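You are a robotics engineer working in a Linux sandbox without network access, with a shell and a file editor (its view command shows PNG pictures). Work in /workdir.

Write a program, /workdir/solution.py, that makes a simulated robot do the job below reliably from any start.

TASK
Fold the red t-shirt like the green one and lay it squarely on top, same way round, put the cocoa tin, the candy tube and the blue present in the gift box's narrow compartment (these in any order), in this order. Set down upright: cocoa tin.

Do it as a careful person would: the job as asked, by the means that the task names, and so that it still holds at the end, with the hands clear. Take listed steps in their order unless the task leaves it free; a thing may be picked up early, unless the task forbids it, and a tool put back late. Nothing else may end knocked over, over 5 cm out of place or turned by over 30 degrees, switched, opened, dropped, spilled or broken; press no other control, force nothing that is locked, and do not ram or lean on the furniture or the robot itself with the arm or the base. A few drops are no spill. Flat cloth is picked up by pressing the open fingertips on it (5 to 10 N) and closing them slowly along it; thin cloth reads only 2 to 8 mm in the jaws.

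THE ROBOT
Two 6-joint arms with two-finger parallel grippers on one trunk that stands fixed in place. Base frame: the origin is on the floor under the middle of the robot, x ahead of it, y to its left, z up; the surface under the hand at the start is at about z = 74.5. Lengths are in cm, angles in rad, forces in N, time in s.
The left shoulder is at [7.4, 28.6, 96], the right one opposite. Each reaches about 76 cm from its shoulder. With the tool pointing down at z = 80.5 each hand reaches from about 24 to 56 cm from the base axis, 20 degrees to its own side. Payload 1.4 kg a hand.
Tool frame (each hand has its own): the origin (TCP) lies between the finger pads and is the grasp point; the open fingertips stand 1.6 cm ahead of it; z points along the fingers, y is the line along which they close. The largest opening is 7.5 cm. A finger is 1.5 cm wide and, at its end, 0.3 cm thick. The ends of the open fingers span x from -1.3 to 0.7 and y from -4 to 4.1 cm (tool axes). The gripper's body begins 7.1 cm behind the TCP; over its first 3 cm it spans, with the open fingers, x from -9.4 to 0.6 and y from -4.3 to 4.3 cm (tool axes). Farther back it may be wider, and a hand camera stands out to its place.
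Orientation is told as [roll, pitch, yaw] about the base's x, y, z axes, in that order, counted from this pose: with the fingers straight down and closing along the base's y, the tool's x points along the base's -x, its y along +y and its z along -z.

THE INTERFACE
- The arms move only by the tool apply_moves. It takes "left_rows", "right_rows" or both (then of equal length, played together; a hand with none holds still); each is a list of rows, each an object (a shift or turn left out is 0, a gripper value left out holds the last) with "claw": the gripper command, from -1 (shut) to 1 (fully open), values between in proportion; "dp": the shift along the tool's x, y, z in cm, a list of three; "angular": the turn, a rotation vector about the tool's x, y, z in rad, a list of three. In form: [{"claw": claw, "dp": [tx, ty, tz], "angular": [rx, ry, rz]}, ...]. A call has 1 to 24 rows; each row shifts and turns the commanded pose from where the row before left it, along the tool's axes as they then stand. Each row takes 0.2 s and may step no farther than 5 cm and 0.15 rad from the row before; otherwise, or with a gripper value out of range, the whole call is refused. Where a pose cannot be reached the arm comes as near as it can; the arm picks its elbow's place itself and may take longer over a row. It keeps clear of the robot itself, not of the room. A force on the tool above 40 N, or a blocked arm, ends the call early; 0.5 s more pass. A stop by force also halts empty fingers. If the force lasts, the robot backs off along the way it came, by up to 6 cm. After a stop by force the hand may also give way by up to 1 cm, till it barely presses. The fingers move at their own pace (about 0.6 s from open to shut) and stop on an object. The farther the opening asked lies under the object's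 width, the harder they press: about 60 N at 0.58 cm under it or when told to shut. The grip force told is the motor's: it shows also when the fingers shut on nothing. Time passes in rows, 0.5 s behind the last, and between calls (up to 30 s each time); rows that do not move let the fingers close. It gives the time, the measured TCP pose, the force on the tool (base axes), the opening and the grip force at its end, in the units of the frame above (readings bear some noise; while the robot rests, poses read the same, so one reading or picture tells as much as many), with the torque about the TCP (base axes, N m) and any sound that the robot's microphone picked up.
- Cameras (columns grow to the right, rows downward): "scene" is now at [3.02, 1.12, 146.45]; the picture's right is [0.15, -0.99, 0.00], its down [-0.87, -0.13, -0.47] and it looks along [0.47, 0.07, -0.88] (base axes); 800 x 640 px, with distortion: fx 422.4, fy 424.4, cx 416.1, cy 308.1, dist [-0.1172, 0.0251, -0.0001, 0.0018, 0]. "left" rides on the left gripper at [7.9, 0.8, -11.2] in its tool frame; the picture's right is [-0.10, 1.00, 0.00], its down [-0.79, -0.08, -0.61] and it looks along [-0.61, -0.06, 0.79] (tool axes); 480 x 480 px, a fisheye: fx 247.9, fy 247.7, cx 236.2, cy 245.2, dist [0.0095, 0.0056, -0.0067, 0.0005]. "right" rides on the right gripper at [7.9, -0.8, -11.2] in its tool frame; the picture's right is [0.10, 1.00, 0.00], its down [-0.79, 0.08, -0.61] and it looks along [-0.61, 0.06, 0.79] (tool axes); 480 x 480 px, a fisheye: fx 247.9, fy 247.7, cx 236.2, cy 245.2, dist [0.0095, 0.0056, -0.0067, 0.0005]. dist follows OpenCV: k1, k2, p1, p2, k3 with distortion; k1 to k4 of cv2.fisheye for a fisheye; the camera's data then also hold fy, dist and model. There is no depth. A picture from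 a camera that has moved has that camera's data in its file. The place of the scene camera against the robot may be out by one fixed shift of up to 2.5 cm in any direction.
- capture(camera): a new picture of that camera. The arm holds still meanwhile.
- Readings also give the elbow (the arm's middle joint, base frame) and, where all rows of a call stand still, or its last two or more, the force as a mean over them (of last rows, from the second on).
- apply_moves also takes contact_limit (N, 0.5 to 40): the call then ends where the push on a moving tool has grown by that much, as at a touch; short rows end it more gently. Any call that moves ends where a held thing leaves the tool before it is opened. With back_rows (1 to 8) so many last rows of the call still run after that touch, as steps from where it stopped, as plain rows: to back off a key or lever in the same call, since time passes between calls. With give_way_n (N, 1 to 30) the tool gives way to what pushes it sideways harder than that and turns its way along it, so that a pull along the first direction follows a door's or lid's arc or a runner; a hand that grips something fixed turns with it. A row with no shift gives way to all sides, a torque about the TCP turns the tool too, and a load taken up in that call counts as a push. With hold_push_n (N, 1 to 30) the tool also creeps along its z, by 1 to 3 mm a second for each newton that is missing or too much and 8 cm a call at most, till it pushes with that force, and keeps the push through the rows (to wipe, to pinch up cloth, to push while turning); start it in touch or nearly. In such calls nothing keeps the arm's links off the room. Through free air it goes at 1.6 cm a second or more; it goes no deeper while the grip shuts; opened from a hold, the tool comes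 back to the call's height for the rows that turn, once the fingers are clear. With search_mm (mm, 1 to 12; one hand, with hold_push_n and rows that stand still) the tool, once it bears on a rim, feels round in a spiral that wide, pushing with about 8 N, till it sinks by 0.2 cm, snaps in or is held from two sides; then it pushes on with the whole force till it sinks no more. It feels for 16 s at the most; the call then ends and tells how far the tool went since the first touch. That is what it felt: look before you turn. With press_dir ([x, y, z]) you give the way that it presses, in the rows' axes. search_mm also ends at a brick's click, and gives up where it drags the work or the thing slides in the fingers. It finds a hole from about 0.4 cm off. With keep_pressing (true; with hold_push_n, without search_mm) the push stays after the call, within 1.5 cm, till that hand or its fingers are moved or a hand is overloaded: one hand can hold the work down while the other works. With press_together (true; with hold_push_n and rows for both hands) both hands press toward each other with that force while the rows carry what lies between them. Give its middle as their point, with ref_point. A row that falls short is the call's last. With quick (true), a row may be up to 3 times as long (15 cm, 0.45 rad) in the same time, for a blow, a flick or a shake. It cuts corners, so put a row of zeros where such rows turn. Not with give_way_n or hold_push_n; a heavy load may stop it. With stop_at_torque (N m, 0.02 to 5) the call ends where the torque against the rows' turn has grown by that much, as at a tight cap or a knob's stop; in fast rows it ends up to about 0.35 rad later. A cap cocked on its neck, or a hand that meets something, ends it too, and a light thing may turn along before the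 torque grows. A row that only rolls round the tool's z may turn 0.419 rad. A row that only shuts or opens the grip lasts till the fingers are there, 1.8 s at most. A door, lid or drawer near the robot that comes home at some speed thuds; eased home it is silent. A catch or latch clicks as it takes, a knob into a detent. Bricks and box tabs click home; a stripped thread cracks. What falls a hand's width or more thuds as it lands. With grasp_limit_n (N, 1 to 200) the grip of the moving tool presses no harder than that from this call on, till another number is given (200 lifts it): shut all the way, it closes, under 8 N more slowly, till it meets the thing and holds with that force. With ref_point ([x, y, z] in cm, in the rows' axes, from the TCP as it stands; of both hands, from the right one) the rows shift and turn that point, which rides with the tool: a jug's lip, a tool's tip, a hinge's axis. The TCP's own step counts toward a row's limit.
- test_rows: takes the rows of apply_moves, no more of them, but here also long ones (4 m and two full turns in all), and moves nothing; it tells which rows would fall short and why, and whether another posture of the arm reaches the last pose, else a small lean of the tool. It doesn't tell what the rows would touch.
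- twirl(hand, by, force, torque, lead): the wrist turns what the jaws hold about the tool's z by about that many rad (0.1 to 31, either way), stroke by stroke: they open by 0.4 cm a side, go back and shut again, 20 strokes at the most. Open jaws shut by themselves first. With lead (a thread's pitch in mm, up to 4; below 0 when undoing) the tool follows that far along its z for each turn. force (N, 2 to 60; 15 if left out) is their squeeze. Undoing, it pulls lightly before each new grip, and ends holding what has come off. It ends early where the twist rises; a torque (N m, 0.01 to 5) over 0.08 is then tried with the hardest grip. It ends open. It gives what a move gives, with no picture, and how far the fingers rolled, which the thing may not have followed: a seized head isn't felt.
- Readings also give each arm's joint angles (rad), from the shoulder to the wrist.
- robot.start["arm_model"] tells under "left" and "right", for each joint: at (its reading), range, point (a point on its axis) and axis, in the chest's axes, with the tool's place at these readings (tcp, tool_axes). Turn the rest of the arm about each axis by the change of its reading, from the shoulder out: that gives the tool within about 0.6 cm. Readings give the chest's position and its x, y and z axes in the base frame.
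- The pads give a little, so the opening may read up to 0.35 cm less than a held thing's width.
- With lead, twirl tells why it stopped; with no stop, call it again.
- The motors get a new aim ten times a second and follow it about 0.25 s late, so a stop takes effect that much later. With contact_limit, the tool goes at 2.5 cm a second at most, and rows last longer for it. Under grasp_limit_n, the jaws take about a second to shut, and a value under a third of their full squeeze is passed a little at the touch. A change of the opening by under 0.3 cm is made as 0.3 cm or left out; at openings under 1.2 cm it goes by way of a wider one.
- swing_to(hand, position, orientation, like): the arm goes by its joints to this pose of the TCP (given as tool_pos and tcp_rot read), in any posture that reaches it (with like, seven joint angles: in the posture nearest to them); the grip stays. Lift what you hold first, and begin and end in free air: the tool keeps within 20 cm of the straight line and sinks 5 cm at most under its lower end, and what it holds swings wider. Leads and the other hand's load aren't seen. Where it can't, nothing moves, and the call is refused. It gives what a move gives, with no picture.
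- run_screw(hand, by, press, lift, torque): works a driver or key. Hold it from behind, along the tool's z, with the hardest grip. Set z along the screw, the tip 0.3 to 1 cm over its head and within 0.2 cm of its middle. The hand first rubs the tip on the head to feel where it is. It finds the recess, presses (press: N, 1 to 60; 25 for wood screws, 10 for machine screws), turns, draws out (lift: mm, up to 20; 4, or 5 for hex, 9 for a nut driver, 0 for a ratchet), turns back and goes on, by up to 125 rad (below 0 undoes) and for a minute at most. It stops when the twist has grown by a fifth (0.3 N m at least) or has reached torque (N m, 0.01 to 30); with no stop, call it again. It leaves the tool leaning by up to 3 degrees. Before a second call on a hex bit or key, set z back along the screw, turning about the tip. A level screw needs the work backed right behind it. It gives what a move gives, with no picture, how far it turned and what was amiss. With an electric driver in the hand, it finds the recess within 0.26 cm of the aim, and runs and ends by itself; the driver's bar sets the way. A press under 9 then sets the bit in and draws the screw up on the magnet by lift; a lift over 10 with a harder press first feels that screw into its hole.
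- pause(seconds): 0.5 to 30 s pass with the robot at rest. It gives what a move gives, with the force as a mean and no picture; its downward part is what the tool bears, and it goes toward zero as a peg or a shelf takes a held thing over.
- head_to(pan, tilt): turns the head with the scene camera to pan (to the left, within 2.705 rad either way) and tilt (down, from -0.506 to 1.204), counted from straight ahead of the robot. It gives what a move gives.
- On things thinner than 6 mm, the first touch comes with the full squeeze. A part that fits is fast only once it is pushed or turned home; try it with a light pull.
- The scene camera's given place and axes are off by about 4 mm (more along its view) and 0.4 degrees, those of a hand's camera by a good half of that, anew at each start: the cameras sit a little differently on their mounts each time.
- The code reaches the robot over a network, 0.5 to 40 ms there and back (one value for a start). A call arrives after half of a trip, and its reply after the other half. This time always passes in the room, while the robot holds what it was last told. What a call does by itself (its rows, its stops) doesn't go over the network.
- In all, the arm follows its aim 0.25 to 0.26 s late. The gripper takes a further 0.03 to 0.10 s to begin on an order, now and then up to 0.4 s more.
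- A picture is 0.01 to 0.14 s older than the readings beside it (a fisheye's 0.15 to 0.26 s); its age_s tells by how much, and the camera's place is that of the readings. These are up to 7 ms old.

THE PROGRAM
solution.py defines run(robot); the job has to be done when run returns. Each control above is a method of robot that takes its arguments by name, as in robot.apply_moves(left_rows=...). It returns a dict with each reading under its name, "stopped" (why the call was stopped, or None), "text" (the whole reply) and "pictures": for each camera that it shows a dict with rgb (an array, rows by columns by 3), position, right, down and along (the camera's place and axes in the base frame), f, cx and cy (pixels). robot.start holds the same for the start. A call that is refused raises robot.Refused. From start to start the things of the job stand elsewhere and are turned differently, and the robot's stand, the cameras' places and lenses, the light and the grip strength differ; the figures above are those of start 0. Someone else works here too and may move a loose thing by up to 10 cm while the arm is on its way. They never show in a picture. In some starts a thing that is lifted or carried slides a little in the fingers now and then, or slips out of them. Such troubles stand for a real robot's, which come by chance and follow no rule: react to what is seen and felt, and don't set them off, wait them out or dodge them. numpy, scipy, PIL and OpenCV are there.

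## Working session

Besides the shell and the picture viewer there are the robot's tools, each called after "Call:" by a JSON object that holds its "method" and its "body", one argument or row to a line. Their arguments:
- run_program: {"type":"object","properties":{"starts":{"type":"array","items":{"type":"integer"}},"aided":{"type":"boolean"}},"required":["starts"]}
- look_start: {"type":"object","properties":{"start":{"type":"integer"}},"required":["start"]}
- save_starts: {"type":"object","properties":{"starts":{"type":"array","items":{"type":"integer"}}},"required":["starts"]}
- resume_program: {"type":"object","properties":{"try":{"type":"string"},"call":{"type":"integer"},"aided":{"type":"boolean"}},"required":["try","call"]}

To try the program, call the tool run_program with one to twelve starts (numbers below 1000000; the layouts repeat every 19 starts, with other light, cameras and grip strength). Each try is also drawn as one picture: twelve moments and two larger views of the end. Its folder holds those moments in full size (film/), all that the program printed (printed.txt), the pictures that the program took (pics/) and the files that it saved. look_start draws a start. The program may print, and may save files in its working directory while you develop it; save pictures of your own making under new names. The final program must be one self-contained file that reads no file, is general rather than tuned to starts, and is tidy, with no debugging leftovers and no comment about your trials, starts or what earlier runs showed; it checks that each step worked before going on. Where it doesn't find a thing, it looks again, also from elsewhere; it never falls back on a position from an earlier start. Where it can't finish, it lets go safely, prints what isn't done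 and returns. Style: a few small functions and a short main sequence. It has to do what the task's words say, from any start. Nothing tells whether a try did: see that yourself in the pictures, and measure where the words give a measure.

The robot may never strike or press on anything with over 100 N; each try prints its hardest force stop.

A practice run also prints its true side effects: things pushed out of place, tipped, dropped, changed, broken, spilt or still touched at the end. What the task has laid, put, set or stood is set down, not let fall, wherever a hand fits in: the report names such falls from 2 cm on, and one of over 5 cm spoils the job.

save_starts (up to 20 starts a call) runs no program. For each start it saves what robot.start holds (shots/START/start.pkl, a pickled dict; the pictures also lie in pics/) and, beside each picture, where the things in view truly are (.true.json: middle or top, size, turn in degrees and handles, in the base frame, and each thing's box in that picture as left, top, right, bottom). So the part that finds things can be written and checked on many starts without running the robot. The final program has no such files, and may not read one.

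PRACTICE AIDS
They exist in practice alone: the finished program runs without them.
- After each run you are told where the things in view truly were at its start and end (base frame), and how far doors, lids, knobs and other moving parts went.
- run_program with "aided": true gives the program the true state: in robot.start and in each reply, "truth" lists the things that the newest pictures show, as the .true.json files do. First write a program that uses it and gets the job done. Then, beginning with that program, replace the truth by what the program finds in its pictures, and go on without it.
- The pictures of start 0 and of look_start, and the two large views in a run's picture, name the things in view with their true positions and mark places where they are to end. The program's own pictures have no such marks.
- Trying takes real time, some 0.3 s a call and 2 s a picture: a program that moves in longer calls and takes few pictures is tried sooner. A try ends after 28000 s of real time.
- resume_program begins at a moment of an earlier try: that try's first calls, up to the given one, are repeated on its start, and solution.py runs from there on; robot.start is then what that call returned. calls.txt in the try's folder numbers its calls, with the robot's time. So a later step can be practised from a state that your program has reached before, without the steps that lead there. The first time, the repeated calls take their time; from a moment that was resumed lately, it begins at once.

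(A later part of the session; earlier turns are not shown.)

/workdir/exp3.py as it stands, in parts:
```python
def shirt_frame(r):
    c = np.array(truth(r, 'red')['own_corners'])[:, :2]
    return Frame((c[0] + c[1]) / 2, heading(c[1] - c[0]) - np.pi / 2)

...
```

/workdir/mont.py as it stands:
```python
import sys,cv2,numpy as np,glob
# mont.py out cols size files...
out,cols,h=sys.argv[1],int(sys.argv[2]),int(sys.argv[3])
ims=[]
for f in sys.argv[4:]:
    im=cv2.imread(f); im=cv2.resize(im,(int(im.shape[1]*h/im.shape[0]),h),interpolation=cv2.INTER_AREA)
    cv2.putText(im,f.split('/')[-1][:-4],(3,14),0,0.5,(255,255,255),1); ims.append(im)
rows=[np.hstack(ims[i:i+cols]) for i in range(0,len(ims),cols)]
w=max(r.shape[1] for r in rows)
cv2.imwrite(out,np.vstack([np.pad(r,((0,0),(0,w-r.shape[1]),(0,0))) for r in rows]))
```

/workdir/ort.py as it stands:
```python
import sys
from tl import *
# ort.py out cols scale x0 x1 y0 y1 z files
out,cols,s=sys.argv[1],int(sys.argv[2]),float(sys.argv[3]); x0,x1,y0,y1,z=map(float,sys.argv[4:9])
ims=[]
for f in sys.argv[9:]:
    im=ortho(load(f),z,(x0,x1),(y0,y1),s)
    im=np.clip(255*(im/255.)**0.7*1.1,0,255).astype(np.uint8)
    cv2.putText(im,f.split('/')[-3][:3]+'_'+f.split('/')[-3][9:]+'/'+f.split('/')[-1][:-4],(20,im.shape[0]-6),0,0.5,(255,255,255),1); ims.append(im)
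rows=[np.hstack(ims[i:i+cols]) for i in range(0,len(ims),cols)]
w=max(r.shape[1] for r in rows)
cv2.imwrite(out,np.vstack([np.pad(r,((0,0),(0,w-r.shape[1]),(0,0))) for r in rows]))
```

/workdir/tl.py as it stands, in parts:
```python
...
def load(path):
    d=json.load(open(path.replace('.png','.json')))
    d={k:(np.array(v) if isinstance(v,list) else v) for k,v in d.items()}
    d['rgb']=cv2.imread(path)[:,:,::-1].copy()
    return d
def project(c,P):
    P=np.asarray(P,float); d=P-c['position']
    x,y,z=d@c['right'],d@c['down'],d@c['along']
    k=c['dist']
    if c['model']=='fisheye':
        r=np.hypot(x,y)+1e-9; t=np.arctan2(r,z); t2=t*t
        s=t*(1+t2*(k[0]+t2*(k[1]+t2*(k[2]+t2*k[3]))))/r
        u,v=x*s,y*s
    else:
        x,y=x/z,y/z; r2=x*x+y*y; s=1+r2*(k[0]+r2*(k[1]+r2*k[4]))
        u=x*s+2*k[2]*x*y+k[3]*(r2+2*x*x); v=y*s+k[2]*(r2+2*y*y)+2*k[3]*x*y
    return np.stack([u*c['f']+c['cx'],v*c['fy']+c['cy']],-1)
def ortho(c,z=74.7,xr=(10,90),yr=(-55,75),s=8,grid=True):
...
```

```bash
cd /workdir; for s in 0 1 3; do echo == $s; grep -v -E "^\{|!!" runs/006_start$s/log.txt | cut -c1-175; done; grep '!!' runs/006_start1/log.txt | sed -n '1,2p;7p' | cut -c1-400; python3 mont.py v/a.png 5 330 $(ls runs/006_start0/pics/*.png | tail -n +8) 
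```

```text
== 0
hover    t=7 l at [22.6 47.  76.8] cmd [ 0.6  0.6 -0.1] F [ 0.1 -2.2  1.6] w 3.60 g 0 | r at [22.5 17.3 77.2] cmd [-0.4 -0.3 -1.5] F [-0.3 -0.2  1. ] w 3.56 g 0
down     t=8 l at [23.  47.5 74.8] cmd [ 0.2  0.1 -0.8] F [-0.9  0.1  5.6] w 3.58 g 0 | r at [22.5 17.4 75. ] cmd [-0.4 -0.5 -2.6] F [ 0.  -1.   6.3] w 3.56 g 0
shut     t=16 l at [23.5 47.6 74.7] cmd [-0.4  0.1 -0.7] F [ 0.4 -0.1  7.3] w 0.41 g 11 | r at [22.4 17.5 75. ] cmd [-0.3 -0.6 -2.6] F [-1.7 -3.9  8.2] w 0.29 g 17
target [ 8.         26.57592934]
up       t=19 l at [22.  41.5 96.8] cmd [-0.5 -0.2  0.7] F [ 1.4 -1.2 -0.7] w 0.38 g 9 | r at [22.  12.1 96.9] cmd [-0.5 -0.3  0.6] F [1.5 4.1 1.6] w 0.29 g 17
upper [ 6.48650849 26.05866207] 2.628499629208352
there    t=24 l at [46.4 42.9 77. ] cmd [-0.3 -0.4 -0.7] F [-1.2 -0.2  1.1] w 0.36 g 9 | r at [47.7 13.2 76.7] cmd [ 0.  -0.4 -1.8] F [-1.5  1.   1.2] w 0.29 g 17
hover    t=37 l at [38.1  4.9 77.4] cmd [-0.2  0.5 -1.3] F [-0.6  0.5  1.4] w 3.57 g 0 | r at [ 26.3 -38.1  96.8] cmd [-0.3  0.1  0.2] F [1.2 0.7 0.9] w 2.49 g 0
down     t=38 l at [38.2  5.  74.7] cmd [-0.2  0.4 -1.7] F [-0.6 -0.6  3.4] w 3.57 g 0 | r at [ 26.3 -38.1  96.8] cmd [-0.3  0.1  0.2] F [ 0.3 -0.8  0.6] w 2.49 g 0
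shut     t=50 l at [38.2  5.  74.7] cmd [-0.2  0.4 -1.6] F [-0.6 -0.5  7.7] w 0.46 g 10 | r at [ 26.3 -38.1  96.8] cmd [-0.3  0.1  0.2] F [ 1.2  0.2 -0.1] w 2.49 g 0
there    t=55 l at [36.8 28.1 77.2] cmd [ 0.1 -0.3 -0.2] F [ 0.4 -0.1  0.2] w 0.43 g 9 | r at [ 26.3 -38.1  96.8] cmd [-0.3  0.1  0.2] F [ 1.4 -0.2 -0.2] w 2.49 g 0
hover    t=66 l at [46.2 18.7 78.7] cmd [ 0.  -0.1 -6.9] F [0.6 0.8 1.4] w 5.03 g 0 | r at [31.2 16.8 78.3] cmd [-0.1  3.5 -7.2] F [-4.2 -4.8  0.2] w 4.98 g 0
down     t=67 l at [46.3 18.5 78.8] cmd [-0.1  0.1 -5.6] F [-0.5  1.1  0.2] w 5.03 g 0 | r at [31.5 17.5 79. ] cmd [-0.3  2.8 -7. ] F [-2.7 -4.5 -0.9] w 4.98 g 0
shut     t=70 l at [46.1 18.5 78.8] cmd [ 0.1  0.1 -5.6] F [ 0.3 -0.4 -0.6] w 0.00 g 43 | r at [31.4 17.6 79.1] cmd [-0.2  2.7 -7. ] F [-3.4 -5.   0.7] w 0.00 g 46
lifted   t=72 l at [46.1 22.9 93.2] cmd [ 0.  -0.2 -1.2] F [-0.5 -0.3 -2.2] w 0.00 g 42 | r at [30.5 19.7 96.6] cmd [ 0.7  2.4 -4.6] F [-0.8 -2.1  0. ] w 0.00 g 46
over     t=73 l at [46.1 22.9 95.9] cmd [  3.2 -29.2  15.1] F [2.7 0.  0.4] w 0.00 g 43 | r at [30.5 19.6 97.4] cmd [  3.8 -26.1  13.6] F [-0.2 -0.2 -1.1] w 0.00 g 46
hinge    t=81 l at [43.4  2.7 75.4] cmd [0. 0. 0.] F [-18.   11.7   9.4] w 0.00 g 43 | r at [36.8 -9.4 80.4] cmd [0. 0. 0.] F [1.  0.3 0.5] w 0.00 g 46
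laid     t=91 l at [48.5 -5.7 77.7] cmd [ 0.2 -0.8  1.7] F [ 6.  -2.   0.1] w 0.00 g 43 | r at [34.2 -6.9 79.7] cmd [-0.2  0.8 -0.9] F [-0.1 -3.1  0. ] w 0.00 g 46
== 1
hover    t=7 l at [27.8 52.7 77. ] cmd [ 0.1  0.1 -0.5] F [-1.  -2.4 -0.2] w 3.66 g 0 | r at [24.9 23.  77.6] cmd [-0.6 -0.2 -1.9] F [-0.1  1.2  1.4] w 3.55 g 0
down     t=9 l at [28.2 53.2 74.7] cmd [-0.3 -0.4 -1.1] F [0.8 0.2 6.1] w 3.63 g 0 | r at [25.2 23.8 75.5] cmd [-0.9 -1.  -3.6] F [-1.1 -3.7  6.5] w 3.55 g 0
shut     t=21 l at [28.6 53.1 74.7] cmd [-0.7 -0.3 -1.1] F [-1.6 -0.9  7.7] w 0.22 g 16 | r at [25.4 24.4 75.5] cmd [-1.1 -1.6 -3.6] F [-0.7 -3.9  7.9] w 0.30 g 53
target [ 8.         25.72397602]
up       t=24 l at [22.2 40.5 96.8] cmd [-0.7  0.   0.7] F [ 0.2 -0.5 -1.2] w 0.18 g 15 | r at [21.8 11.4 96.9] cmd [-0.3 -0.4  0.6] F [2.  3.  0.6] w 0.30 g 53
upper [ 7.26988001 24.92557363] 1.9395541172231836
there    t=29 l at [47.1 40.9 76.8] cmd [ 0.3  0.3 -0.8] F [-6.6 -1.9  0.2] w 0.18 g 15 | r at [49.  12.2 77.1] cmd [-0.2 -0.4 -1. ] F [-5.8 -3.9 -0.5] w 0.30 g 53
hover    t=44 l at [38.7  3.9 76.5] cmd [-0.9  0.1 -0.1] F [ 1.9 -1.8  1.6] w 3.59 g 0 | r at [ 26.8 -37.7  97.1] cmd [0. 0. 0.] F [-0.6  0.8 -0.1] w 2.52 g 0
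down     t=46 l at [39.2  3.6 74.8] cmd [-1.4  0.4 -1.8] F [-1.4  1.1  9.4] w 3.59 g 0 | r at [ 26.8 -37.7  97.1] cmd [0. 0. 0.] F [ 0.  -0.4  0.8] w 2.52 g 0
shut     t=53 l at [39.4  3.7 74.7] cmd [-1.5  0.3 -1.7] F [-0.8  0.4  7.6] w 0.22 g 8 | r at [ 26.8 -37.7  97.1] cmd [0. 0. 0.] F [ 0.2  0.4 -1. ] w 2.52 g 0
there    t=57 l at [38.5 27.1 77.2] cmd [-0.9 -0.8 -0.2] F [0.9 0.4 0.3] w 0.22 g 8 | r at [ 26.8 -37.7  97.1] cmd [ 0. -0.  0.] F [ 0.8  0.2 -0.5] w 2.52 g 0
hover    t=69 l at [47.4 17.  78.7] cmd [-0.9 -0.1 -7. ] F [0.3 1.2 1.8] w 5.03 g 0 | r at [31.4 15.1 78.3] cmd [ 0.3  3.8 -7.3] F [-4.4 -7.5 -1.1] w 5.00 g 0
down     t=70 l at [47.2 17.1 78.8] cmd [-0.7 -0.2 -5.6] F [-0.2  2.   0.6] w 5.03 g 0 | r at [31.3 15.  78.7] cmd [ 0.4  3.9 -6.6] F [-4.8 -6.6 -1.9] w 5.00 g 0
shut     t=72 l at [47.2 17.2 78.8] cmd [-0.7 -0.3 -5.7] F [-0.1  2.   0.5] w 0.00 g 38 | r at [31.3 15.  78.9] cmd [ 0.4  4.  -6.7] F [-1.1 -3.1 -0.1] w 0.00 g 40
lifted   t=74 l at [47.4 21.2 91.6] cmd [-0.5 -0.   0.4] F [ 0.7 -1.2 -0.4] w 0.00 g 38 | r at [31.5 17.6 94.1] cmd [ 0.4  3.  -2.1] F [ 0.8  1.2 -0.2] w 0.00 g 40
over     t=76 l at [47.3 21.1 94.2] cmd [  0.8 -31.1  16.8] F [-0.9  0.4 -1.8] w 0.00 g 38 | r at [31.4 17.4 96.9] cmd [  1.6 -26.9  14.1] F [ 0.2 -2.5 -0.9] w 0.00 g 40
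hinge    t=84 l at [36.8 10.6 74.4] cmd [0. 0. 0.] F [4.6 1.8 6.7] w 0.00 g 38 | r at [36.  -9.8 80.9] cmd [0. 0. 0.] F [-0.1  1.   0.7] w 0.00 g 40
laid     t=94 l at [ 49.  -10.   81.5] cmd [-1.5 -0.8 -4.4] F [0.8 0.3 1. ] w 0.00 g 38 | r at [33.1 -9.3 79.6] cmd [-0.3 -0.3 -0.1] F [-0.9 -1.6  1.1] w 0.00 g 40
== 3
hover    t=8 l at [31.1 48.8 76.9] cmd [ 0.1 -0.1 -0.6] F [ 0.3 -1.   0.6] w 3.60 g 0 | r at [34.3 18.6 76.9] cmd [ 0.1  0.3 -1. ] F [-3.1 -2.4  0.5] w 3.56 g 0
down     t=10 l at [31.3 49.  74.7] cmd [-0.2 -0.3 -1.1] F [-1.4 -0.2  4.9] w 3.60 g 0 | r at [34.5 18.9 75.3] cmd [-0.  -0.1 -3.4] F [-4.8 -7.   8.8] w 3.53 g 0
shut     t=21 l at [31.9 49.1 74.6] cmd [-0.7 -0.4 -1. ] F [-1.1 -0.7  7.7] w 0.32 g 16 | r at [35.5 19.4 75.3] cmd [-1.  -0.6 -3.4] F [-3.3 -6.3  9. ] w 0.00 g 45
target [ 8.         31.42026303]
up       t=25 l at [22.3 46.5 96.5] cmd [-0.8 -0.2  1. ] F [ 0.9  0.  -1.8] w 0.32 g 16 | r at [21.9 17.1 96.5] cmd [-0.4 -0.5  1. ] F [0.8 2.3 0.6] w 0.00 g 45
upper [13.14853375 32.00386225] 19.78584174956749
there    t=30 l at [45.  59.2 78.3] cmd [ 2.7  0.9 -4.3] F [-3.4 -2.7  0.2] w 0.32 g 15 | r at [53.  30.7 81.6] cmd [ 5.7  1.8 -9.8] F [-0.9  0.   2. ] w 0.00 g 46
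hover    t=45 l at [56.  28.7 79.3] cmd [ -3.7 -16.2 -10.3] F [-5.1 -0.1 -0.8] w 3.60 g 0 | r at [ 30.6 -36.2  99.8] cmd [-4.6 -1.8 -2.8] F [-1.1  0.  -1.3] w 2.48 g 0
down     t=46 l at [55.7 28.8 83.2] cmd [ -3.4 -16.3 -10.8] F [-5.8 -0.9 -0.1] w 3.60 g 0 | r at [ 30.6 -36.2  99.8] cmd [-4.6 -1.8 -2.8] F [-1.9  1.  -1.5] w 2.48 g 0
shut     t=49 l at [55.9 28.8 83.3] cmd [ -3.6 -16.3 -10.9] F [-4.2 -0.5  0.7] w 0.00 g 45 | r at [ 30.6 -36.2  99.8] cmd [-4.6 -1.8 -2.8] F [-1.5  1.  -2. ] w 2.48 g 0
there    t=54 l at [25.3 42.4 85.5] cmd [16.6  0.9 -8.5] F [ 0.3 -0.4  1.8] w 0.00 g 44 | r at [ 30.7 -36.2  99.9] cmd [-4.7 -1.8 -2.9] F [-1.5  0.6 -2. ] w 2.48 g 0
hover    t=66 l at [61.4 40.1 82.3] cmd [ -6.8 -10.3 -16. ] F [-4.3 -1.  -1.5] w 5.00 g 0 | r at [39.5 35.  81.2] cmd [ 3.9 -4.4 -5.3] F [-4.2 -5.1  2. ] w 5.00 g 0
down     t=67 l at [61.4 40.  83. ] cmd [ -6.7 -10.2 -10.3] F [-2.1  0.   1.3] w 5.00 g 0 | r at [39.3 34.7 80.1] cmd [ 4.1 -4.1 -9.3] F [-3.4 -5.7  1.5] w 5.00 g 0
shut     t=69 l at [61.3 40.  82.9] cmd [ -6.7 -10.2 -10.2] F [-3.2 -0.8 -0.2] w 0.00 g 45 | r at [39.5 34.8 80.1] cmd [ 3.9 -4.2 -9.3] F [-0.4  1.1  1. ] w 0.00 g 45
lifted   t=73 l at [46.8 49.9 95.2] cmd [ 5.5 -8.8 -3.2] F [3.8 2.3 1.7] w 0.00 g 45 | r at [26.1 38.8 93.8] cmd [12.  -2.7 -1.8] F [ 1.9  7.5 -0.7] w 0.00 g 45
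over     t=76 l at [ 45.6  49.3 108.3] cmd [  2.4 -51.    2.7] F [1.8 1.5 2.4] w 0.00 g 45 | r at [ 24.   36.6 104.6] cmd [  9.  -38.    6.4] F [2.  6.2 1.1] w 0.00 g 45
hinge    t=82 l at [72.1 27.8 94.1] cmd [-33.5 -91.2   0.1] F [-1.5 -0.4 -0.5] w 0.00 g 45 | r at [52.8 26.2 84.2] cmd [-27.3 -87.9   9.6] F [ 2.9  3.3 -1.4] w 0.00 g 45
laid     t=89 l at [59.4 39.9 91.8] cmd [-19.1 -76.  -21.2] F [-1.7 -1.8  0.7] w 0.00 g 46 | r at [42.4 37.3 90.8] cmd [-16.8 -69.9 -22.1] F [ 1.1 -0.3  0.1] w 0.00 g 45
   !! stopped in row 9 (right hand) the arm was blocked (forearm on something outside); the commanded pose is now the measured one
   !! right hand out of reach, approached as far as the arm can row 6 (row 6: the arm would meet the other arm; short by 2.9 cm and 0.052 rad)
   !! stopped in row 10 (left hand) the force on the tool passed its limit at 90 N (the readings are from after the stop); the commanded pose is now the measured one
```

View /workdir/v/a.png

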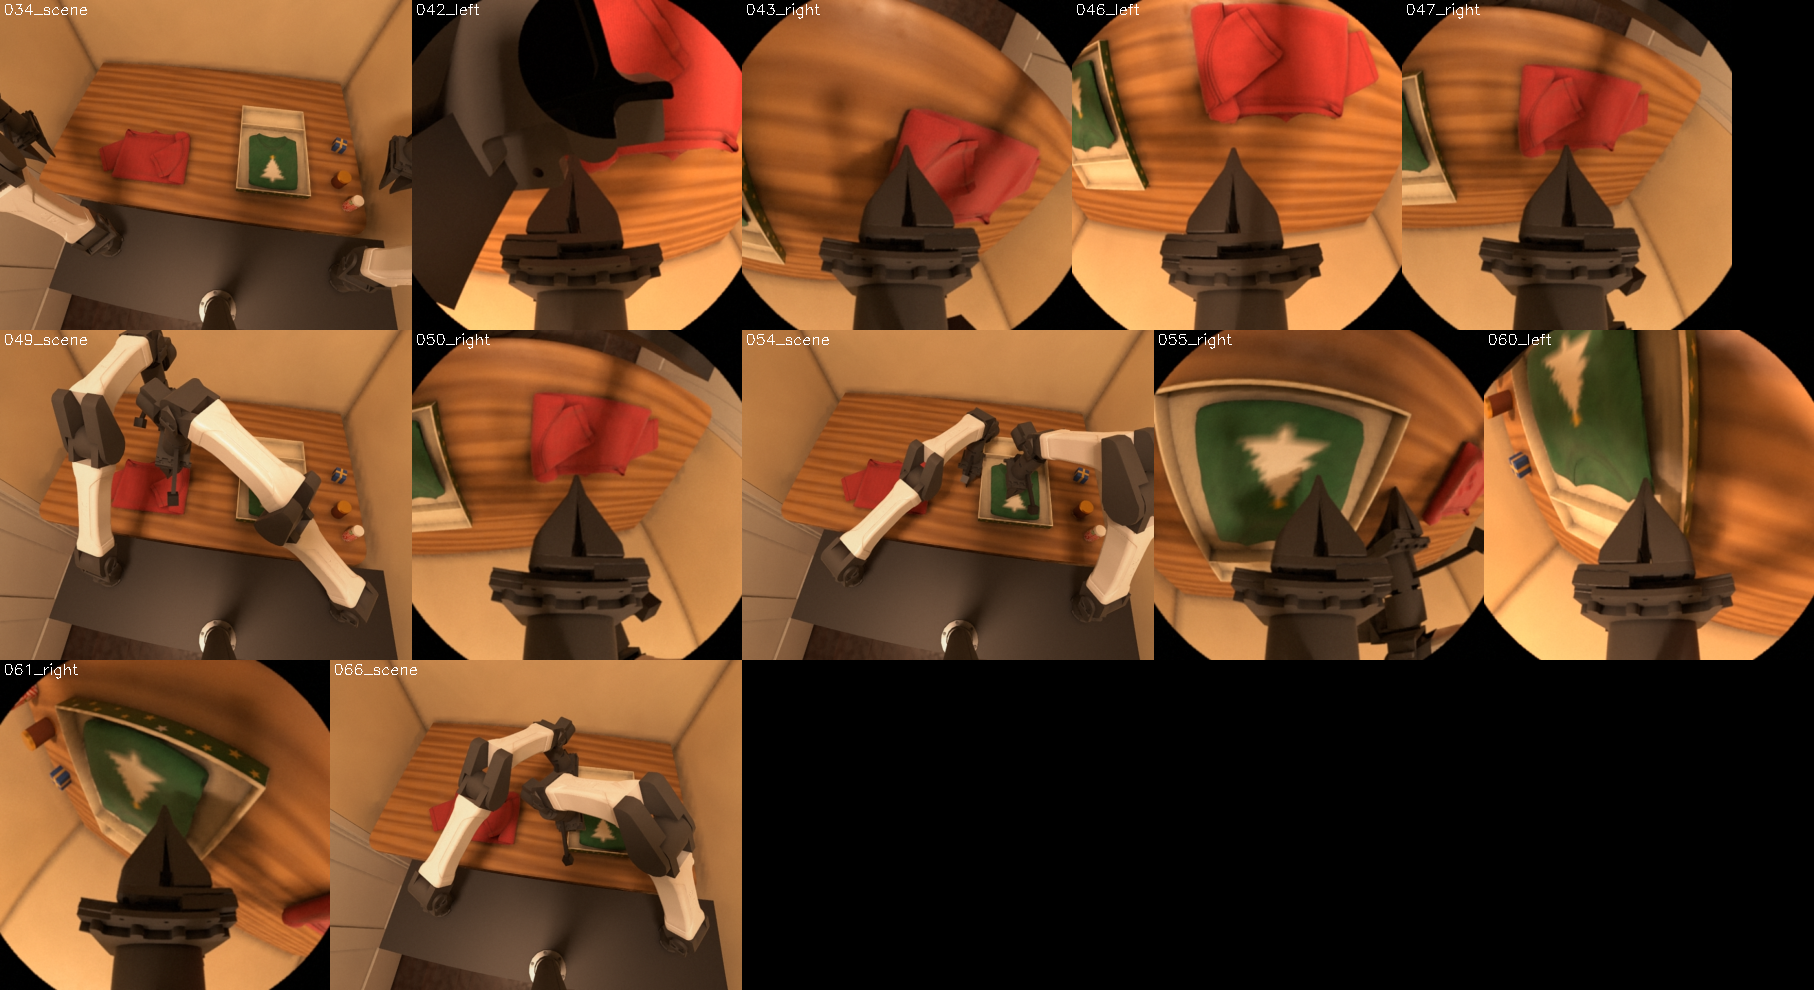

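```bash
cd /workdir
cat > camerr.py <<'E'
from tl import *
from scipy.optimize import least_squares
from scipy.spatial.transform import Rotation as Rot
import itertools
def corners(t):
    c=np.array(t['centre']);s=np.array(t['size'])/2;a=np.radians(t['yaw'])
    R=np.array([[np.cos(a),-np.sin(a),0],[np.sin(a),np.cos(a),0],[0,0,1]])
    return np.array([c+R@(s*k) for k in itertools.product([-1,1],repeat=3)])
for i in range(19):
    c=load(f'shots/{i}/pics/000_scene.png'); out=[]
    for t in json.load(open(f'shots/{i}/pics/000_scene.true.json'))['things']:
        if t['name'] in('flat gift box',):
            uv=project(c,corners(t)); out.append(np.round(np.array(t['box'])-np.r_[uv.min(0),uv.max(0)],1))
    print(i,c['f'],*out)
E
python3 camerr.py; python3 - <<'E'
import sys; sys.path.insert(0,'/workdir')
import os; os.chdir('/workdir')
from tl import *
import itertools
def corners(t):
    c=np.array(t['centre']);s=np.array(t['size'])/2;a=np.radians(t['yaw'])
    R=np.array([[np.cos(a),-np.sin(a),0],[np.sin(a),np.cos(a),0],[0,0,1]])
    return np.array([c+R@(s*k) for k in itertools.product([-1,1],repeat=3)])
ims=[]
for i in [1,3,5,9,10,12,16,18]:
    c=load(f'shots/{i}/pics/000_scene.png')
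    im=ortho(c,74.5,(12,75),(-55,65),4)
    P=lambda p:(int(round((65-p[1])*4)),int(round((75-p[0])*4)))
    for t in json.load(open(f'shots/{i}/pics/000_scene.true.json'))['things']:
        if 'own_corners' in t: pts=np.array(t['own_corners'])
        elif t['name']=='flat gift box': pts=corners(t)[1::2]
        else: continue
        for p in pts:
            q=c['position']+(p-c['position'])*(74.5-c['position'][2])/(p[2]-c['position'][2])
            cv2.circle(im,P(q),2,(255,255,0),-1)
    cv2.putText(im,str(i),(30,40),0,1,(255,255,255),2); ims.append(im)
cv2.imwrite('v/a.png',np.vstack([np.hstack(ims[k:k+4]) for k in (0,4)]))
E
```

```text
0 422.4 [ 4.3 -2.1  6.7 -0.1]
1 415.3 [-4.5  1.8 -2.6  1.9]
2 418.5 [ 2.8  1.2  5.4 -0.5]
3 463.9 [-2.1 -4.1 -1.  -2.7]
4 388.6 [-0.2 -6.   2.6 -2.8]
5 441.8 [ -6.4   1.3 -10.9   1.8]
6 483.4 [-0.3 -3.4  4.3  4.5]
7 371.9 [ 0.2 -4.5  0.9  0.7]
8 450.2 [10.2 -6.1 -0.2 -4.8]
9 471.9 [ 0.6 -4.8  0.6 -2.6]
10 439.4 [ 3.7  3.4  4.  -5.9]
11 489.3 [-3.  -2.3 -4.6 -2. ]
12 460.9 [-0.3 -6.7  1.8 -6.9]
13 438.7 [ 3.  -5.5  6.9 -2.7]
14 479.9 [-3.1 -3.  -2.3 -6.3]
15 469.7 [ 2.1 -9.1  5.  -5.8]
16 457.1 [ 3.5 -8.1  3.5 -5.8]
17 412.6 [-1.8 -7.5 -0.7 -6.6]
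18 486.3 [ 1.2 -4.5 -6.4 -1.9]
```

View /workdir/v/a.png

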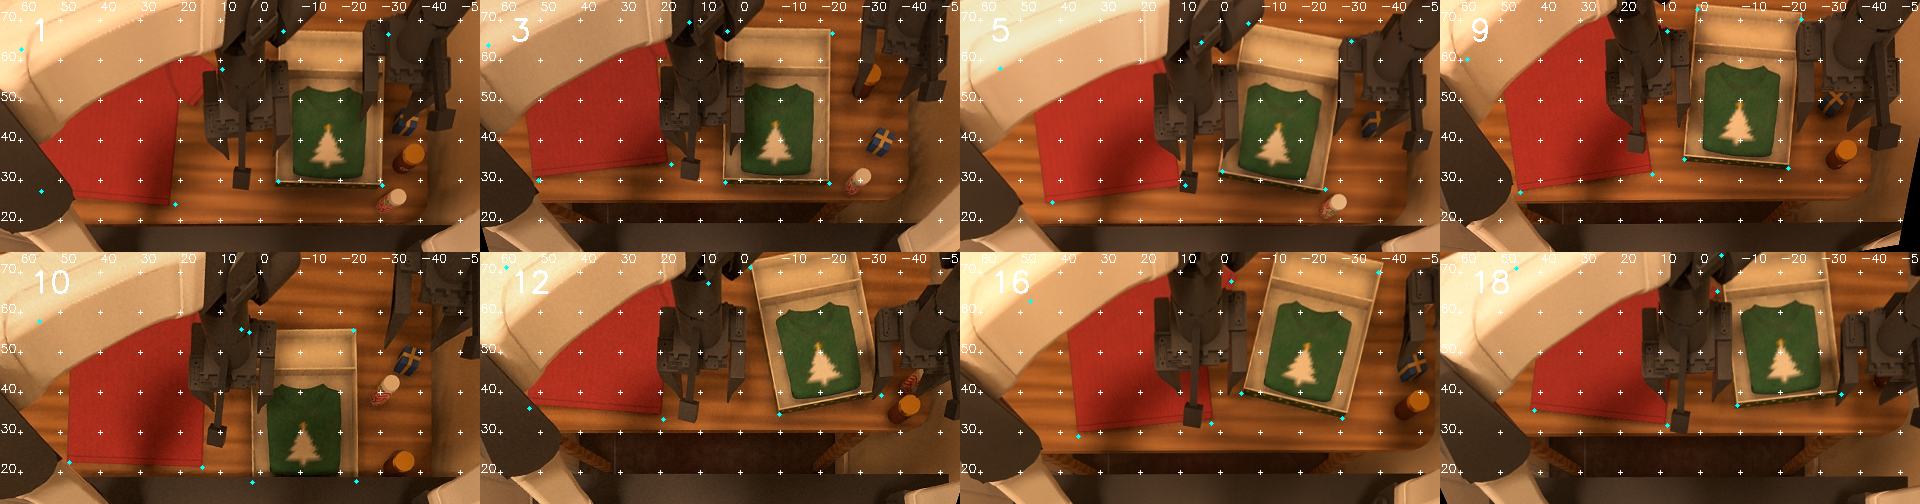

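```bash
cd /workdir
cat > lib.py <<'E'
import numpy as np
import cv2
from scipy.spatial.transform import Rotation as Rot

TABLE = 74.5
BASE = {'left': np.array([6., 30.]), 'right': np.array([6., -30.])}
DOWN = np.diag([-1., 1., -1.])
UP = np.array([0., 0., 1.])
TIP = 1.6
STIFFNESS = 100 * np.array([80., 80, 80, 10, 10, 10])
rad = np.radians


class Trouble(Exception):
    pass


def say(*a):
    with open('log.txt', 'a') as f:
        print(*a, file=f)


def rotv(v):
    return Rot.from_rotvec(v).as_matrix()


def between(R, S):
    return Rot.from_matrix(R.T @ S).as_rotvec()


def tool(yaw, tilt=0., roll=0.):
    """Tool axes: heading, fingers tilted toward the heading, then leaning to its left."""
    return rotv([0, 0, yaw]) @ rotv([roll, 0, 0]) @ rotv([0, -tilt, 0]) @ DOWN


def unit(a):
    return np.array([np.cos(a), np.sin(a)])


def heading(v):
    return np.arctan2(v[1], v[0])


def xyz(xy, z):
    return np.array([xy[0], xy[1], z], float)


def posture(side, p, R):
    """The joints' places and axes for this pose, and how far (rad) they stay from their ends."""
    wrist = p - 4.4 * R[:, 0] - (16.6 + TIP) * R[:, 2]
    out = xyz(unit(heading(wrist[:2] - BASE[side])), 0)
    across = np.cross(UP, out)
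    lean = np.arctan2(R[:, 2] @ out, R[2, 2]) % (2 * np.pi)
    shoulder = xyz(BASE[side], 96) + 2 * out
    fourth = wrist - 7.4 * (np.sin(lean) * out + np.cos(lean) * UP)
    r, z = (fourth - shoulder) @ out, fourth[2] - 96
    c = (r * r + z * z - 26.4 ** 2 - 25.2 ** 2) / (2 * 26.4 * 25.2)
    bend = np.arccos(np.clip(c, -1, 1))
    upper = np.arctan2(r, z) - np.arctan2(25.2 * np.sin(bend), 26.4 + 25.2 * np.cos(bend))
    elbow = shoulder + 26.4 * (np.sin(upper) * out + np.cos(upper) * UP)
    fifth = np.cos(lean) * out - np.sin(lean) * UP
    twist = np.arctan2(fifth @ R[:, 1], fifth @ R[:, 0])
    room = min(bend - .25 - max(c - 1, 0), 1.536 - abs(lean - upper - bend - .24), 2.059 - abs(twist), 2.81 - bend)
    return (np.array([shoulder - 2 * out, shoulder, elbow, fourth, wrist, wrist]),
            np.array([UP, across, across, across, fifth, R[:, 2]]), room)


def slack(side, p, R):
    return posture(side, p, R)[2]


def within_reach(side, p, R, margin=.12):
    """R, leant outward no more than the arm needs to reach p."""
    across = xyz(unit(heading(p[:2] - BASE[side]) - np.pi / 2), 0)
    best = -9, R
    for a in rad(np.arange(0, 95, 1.5)):
        S = rotv(across * a) @ R
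        room = slack(side, p, S)
        if room >= margin:
            return S
        if room > best[0]:
            best = room, S
    return best[1]


def pushing(side, p, R, force):
    """The pose to command so that the soft arm, held at p and R, pushes with that force."""
    places, axes, _ = posture(side, p, R)
    levers = np.cross(axes, p - places)
    give = levers @ force / STIFFNESS
    return p + give @ levers, rotv(give @ axes) @ R


class Frame:
    def __init__(self, o, yaw):
        self.o, self.yaw, self.u, self.v = np.array(o[:2], float), yaw, unit(yaw), unit(yaw + np.pi / 2)

    def __call__(self, u, v, z=None):
        p = self.o + u * self.u + v * self.v
        return p if z is None else xyz(p, z)

    def local(self, p):
        d = np.asarray(p)[..., :2] - self.o
        return np.stack([d @ self.u, d @ self.v], -1)


class Arm:
    """One arm; poses are those of the point between the fingertips."""

    def __init__(self, side, start):
        self.side = side
        self.read(start)
        self.p, self.R, self.gap = self.at.copy(), self.Rat.copy(), self.width

    def read(self, r):
        s = self.side
        self.Rat = Rot.from_euler('xyz', r[s + '_tcp_rot']).as_matrix() @ DOWN
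        self.at = np.array(r[s + '_tool_pos']) + TIP * self.Rat[:, 2]
        self.width, self.force = r[s + '_width'], np.array(r[s + '_force'])
        self.grip = r[s + '_grip_force']

    def row(self, p, R, gap):
        dp = self.R.T @ (p - TIP * R[:, 2] - self.p + TIP * self.R[:, 2])
        turn = between(self.R, R)
        self.p, self.R, self.gap = p, R, gap
        return {'dp': dp.tolist(), 'angular': turn.tolist(), 'claw': float(np.clip(gap / 3.75 - 1, -1, 1))}


class Rig:
    def __init__(self, robot):
        self.robot = robot
        self.L, self.R = Arm('left', robot.start), Arm('right', robot.start)
        self.last = robot.start

    def take(self, r):
        self.last = r
        self.L.read(r)
        self.R.read(r)
        return r

    def move(self, ways, step=3., turn=.13, rows=1, **opts):
        """ways: {arm: [(point, axes, gap), ...]}; None keeps a value."""
        plan = {a: [] for a in ways}
        cur = {a: (a.p, a.R, a.gap) for a in ways}
        for i in range(len(next(iter(ways.values())))):
            nxt = {a: tuple(c if w is None else w for w, c in zip(tuple(ways[a][i]) + (None,) * 2, cur[a])) for a in ways}
            rv = {a: between(cur[a][1], nxt[a][1]) for a in ways}
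            n = int(np.ceil(max(max(np.linalg.norm(nxt[a][0] - cur[a][0]) / step, np.linalg.norm(rv[a]) / turn, rows) for a in ways)))
            for a in ways:
                (p, R, g), (q, _, h) = cur[a], nxt[a]
                plan[a] += [(p + (q - p) * t, R @ rotv(rv[a] * t), g + (h - g) * t) for t in np.arange(1, n + 1) / n]
            cur = nxt
        total = len(next(iter(plan.values())))
        for k in range(0, total, 24):
            r = self.take(self.robot.apply_moves(**{a.side + '_rows': [a.row(*s) for s in plan[a][k:k + 24]] for a in ways}, **opts))
            short = [k + ': ' + v for k, v in r.items() if 'out of reach' in k]
            if r['stopped'] or short:
                for a in ways:
                    a.p, a.R = a.at.copy(), a.Rat.copy()
                if short or 'as was asked' not in r['stopped']:
                    self.log('TROUBLE')
                    raise Trouble(r['stopped'] or short[0])
                break
        return r

    def go(self, ways, step=3., margin=.12, **opts):
        """Like move, but each pose on the way is leant as its reach needs."""
        fine = {a: [] for a in ways}
        cur = {a: (a.p, a.R) for a in ways}
        for i in range(len(next(iter(ways.values())))):
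            rv = {a: between(cur[a][1], ways[a][i][1]) for a in ways}
            n = int(np.ceil(max(max(np.linalg.norm(ways[a][i][0] - cur[a][0]) / step, np.linalg.norm(rv[a]) / .125, 1) for a in ways)))
            for a in ways:
                (p, R), w = cur[a], ways[a][i]
                for t in np.arange(1, n + 1) / n:
                    q = p + (w[0] - p) * t
                    fine[a].append((q, within_reach(a.side, q, R @ rotv(rv[a] * t), margin)) + tuple(w[2:]))
                cur[a] = w[:2]
        return self.move(fine, step=step * 1.01, **opts)

    def settle(self, goals, n=1, tol=.25):
        """Shifts the command until the measured points are at the goals."""
        for _ in range(n):
            off = {a: g - a.at for a, g in goals.items()}
            if max(np.linalg.norm(o) for o in off.values()) < tol:
                break
            self.move({a: [(a.p + .8 * np.clip(o, -2, 2),)] for a, o in off.items()}, rows=2)

    def log(self, name, arms=None):
        say('%-7s t=%.0f' % (name, self.last['t']), ' | '.join('%s %s d%s r%s F%s w %.2f g %.0f' % (
            a.side[0], a.at.round(1), (a.p - a.at).round(1), np.degrees(a.R @ between(a.R, a.Rat)).round(0), a.force.round(0), a.width, a.grip) for a in arms or (self.L, self.R)))

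    def snap(self, *cams):
        for c in cams:
            r = self.robot.capture(camera=c)
        return r

    def pinch(self, spots, gap=3., force=7, z=TABLE + .3, look=False):
        """spots: {arm: (xy, axes)}"""
        self.move({a: [(xyz(p, z + 5), R, gap), (xyz(p, z + 1.8),)] for a, (p, R) in spots.items()})
        self.settle({a: xyz(p, z + 1.8) for a, (p, R) in spots.items()})
        self.log('hover', spots)
        self.move({a: [(xyz(a.p, z - .3), R), pushing(a.side, xyz(a.p, z), R, -force * UP)] for a, (p, R) in spots.items()}, step=.7)
        self.log('down', spots)
        if look:
            self.snap(*[a.side for a in spots])
        self.move({a: [(None, None, 0.)] for a in spots}, rows=2)
        self.log('shut', spots)
        self.move({a: [(xyz(p, z + 2.5), R)] for a, (p, R) in spots.items()}, step=1.5)
        self.log('raised', spots)

    def park(self, arms=None):
        homes = {self.L: (xyz((22, 50), 98), tool(rad(50))), self.R: (xyz((24, -30), 100), tool(0))}
        self.go({a: [homes[a]] for a in arms or homes}, step=4.5)


def truth(r, name):
    return next(t for t in r['truth'] if t['name'].startswith(name))


def shirt_frame(r):
    c = np.array(truth(r, 'red')['own_corners'])[:, :2]
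    return Frame((c[0] + c[1]) / 2, heading(c[1] - c[0]) - np.pi / 2)


def upper_frame(r):
    c = np.array(truth(r, 'red')['own_corners'])[:, :2]
    yaw = heading(c[2] - c[3]) - np.pi / 2
    return Frame((c[2] + c[3]) / 2 - 34.7 * unit(yaw), yaw)


def true_frame(r, name):
    b = truth(r, name)
    return Frame(b['centre'], rad(b['yaw'] + 90))


def tilted(side, p, yaw, roll=0., margin=.2):
    return next((tool(yaw, rad(t), roll) for t in range(0, 45) if slack(side, xyz(p, 79), tool(yaw, rad(t), roll)) > margin), tool(yaw, rad(45), roll))
E
cat > exp4.py <<'E'

def run(robot):
    g = Rig(robot); L = g.L
    U = Frame((6.49, 26.06), rad(2.6)); G = Frame((42.9, -13.9), rad(1))
    A = 32.5
    g.park([g.R])
    g.go({L: [(U(A, -9, 86), tool(U.yaw))]}, step=4.5)
    g.pinch({L: (U(A, -8.8), tool(U.yaw, 0, rad(-6)))}, gap=6., z=TABLE + .5, look=True)
    g.snap('left')
    g.go({L: [(U(A, -5, 92), tool(U.yaw))]}, step=2)
    g.snap('scene', 'right')
    z0 = 77.
    W = lambda v, h, roll=0: (G(A - 33.5, v, z0 + h), tool(G.yaw, 0, rad(roll)))
    g.go({L: [(U(A, -5, 110), tool(U.yaw, rad(25))), W(7.5, 34)]}, step=2.5)
    g.log('over'); g.snap('scene', 'right')
    g.go({L: [W(6.5, 32), W(-8.5, 17)]}, step=1.5)
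    g.log('hinge'); g.snap('scene')
    g.go({L: [W(-8, 15.5), W(0, 10, -10), W(6, 4.5, -25), W(7.5, 2.5, -30)]}, step=1.5)
    g.log('laid')
    g.move({L: [(None, None, 3.)]})
    g.go({L: [(L.p + xyz(G.v * 2.5, 1.5), L.R), (L.p + xyz(G.v * 3, 9), L.R)]}, step=1.5)
    g.park()
    say(truth(g.snap('scene'), 'red'))
E
cat lib.py exp4.py > solution.py; sed -n '28,33p' runs/006_start0/calls.txt;  python3 ort.py v/b.png 2 11 22 60 0 60 75 $(ls runs/006_start0/pics/*scene.png | sed -n '3p;4p') $(ls runs/006_start1/pics/*scene.png | sed -n '3p;4p')
```

```text
28 62.4 s apply_moves
29 64.1 s apply_moves
30 65.4 s apply_moves
31 66.5 s apply_moves
32 67.4 s apply_moves
33 69.5 s apply_moves
```

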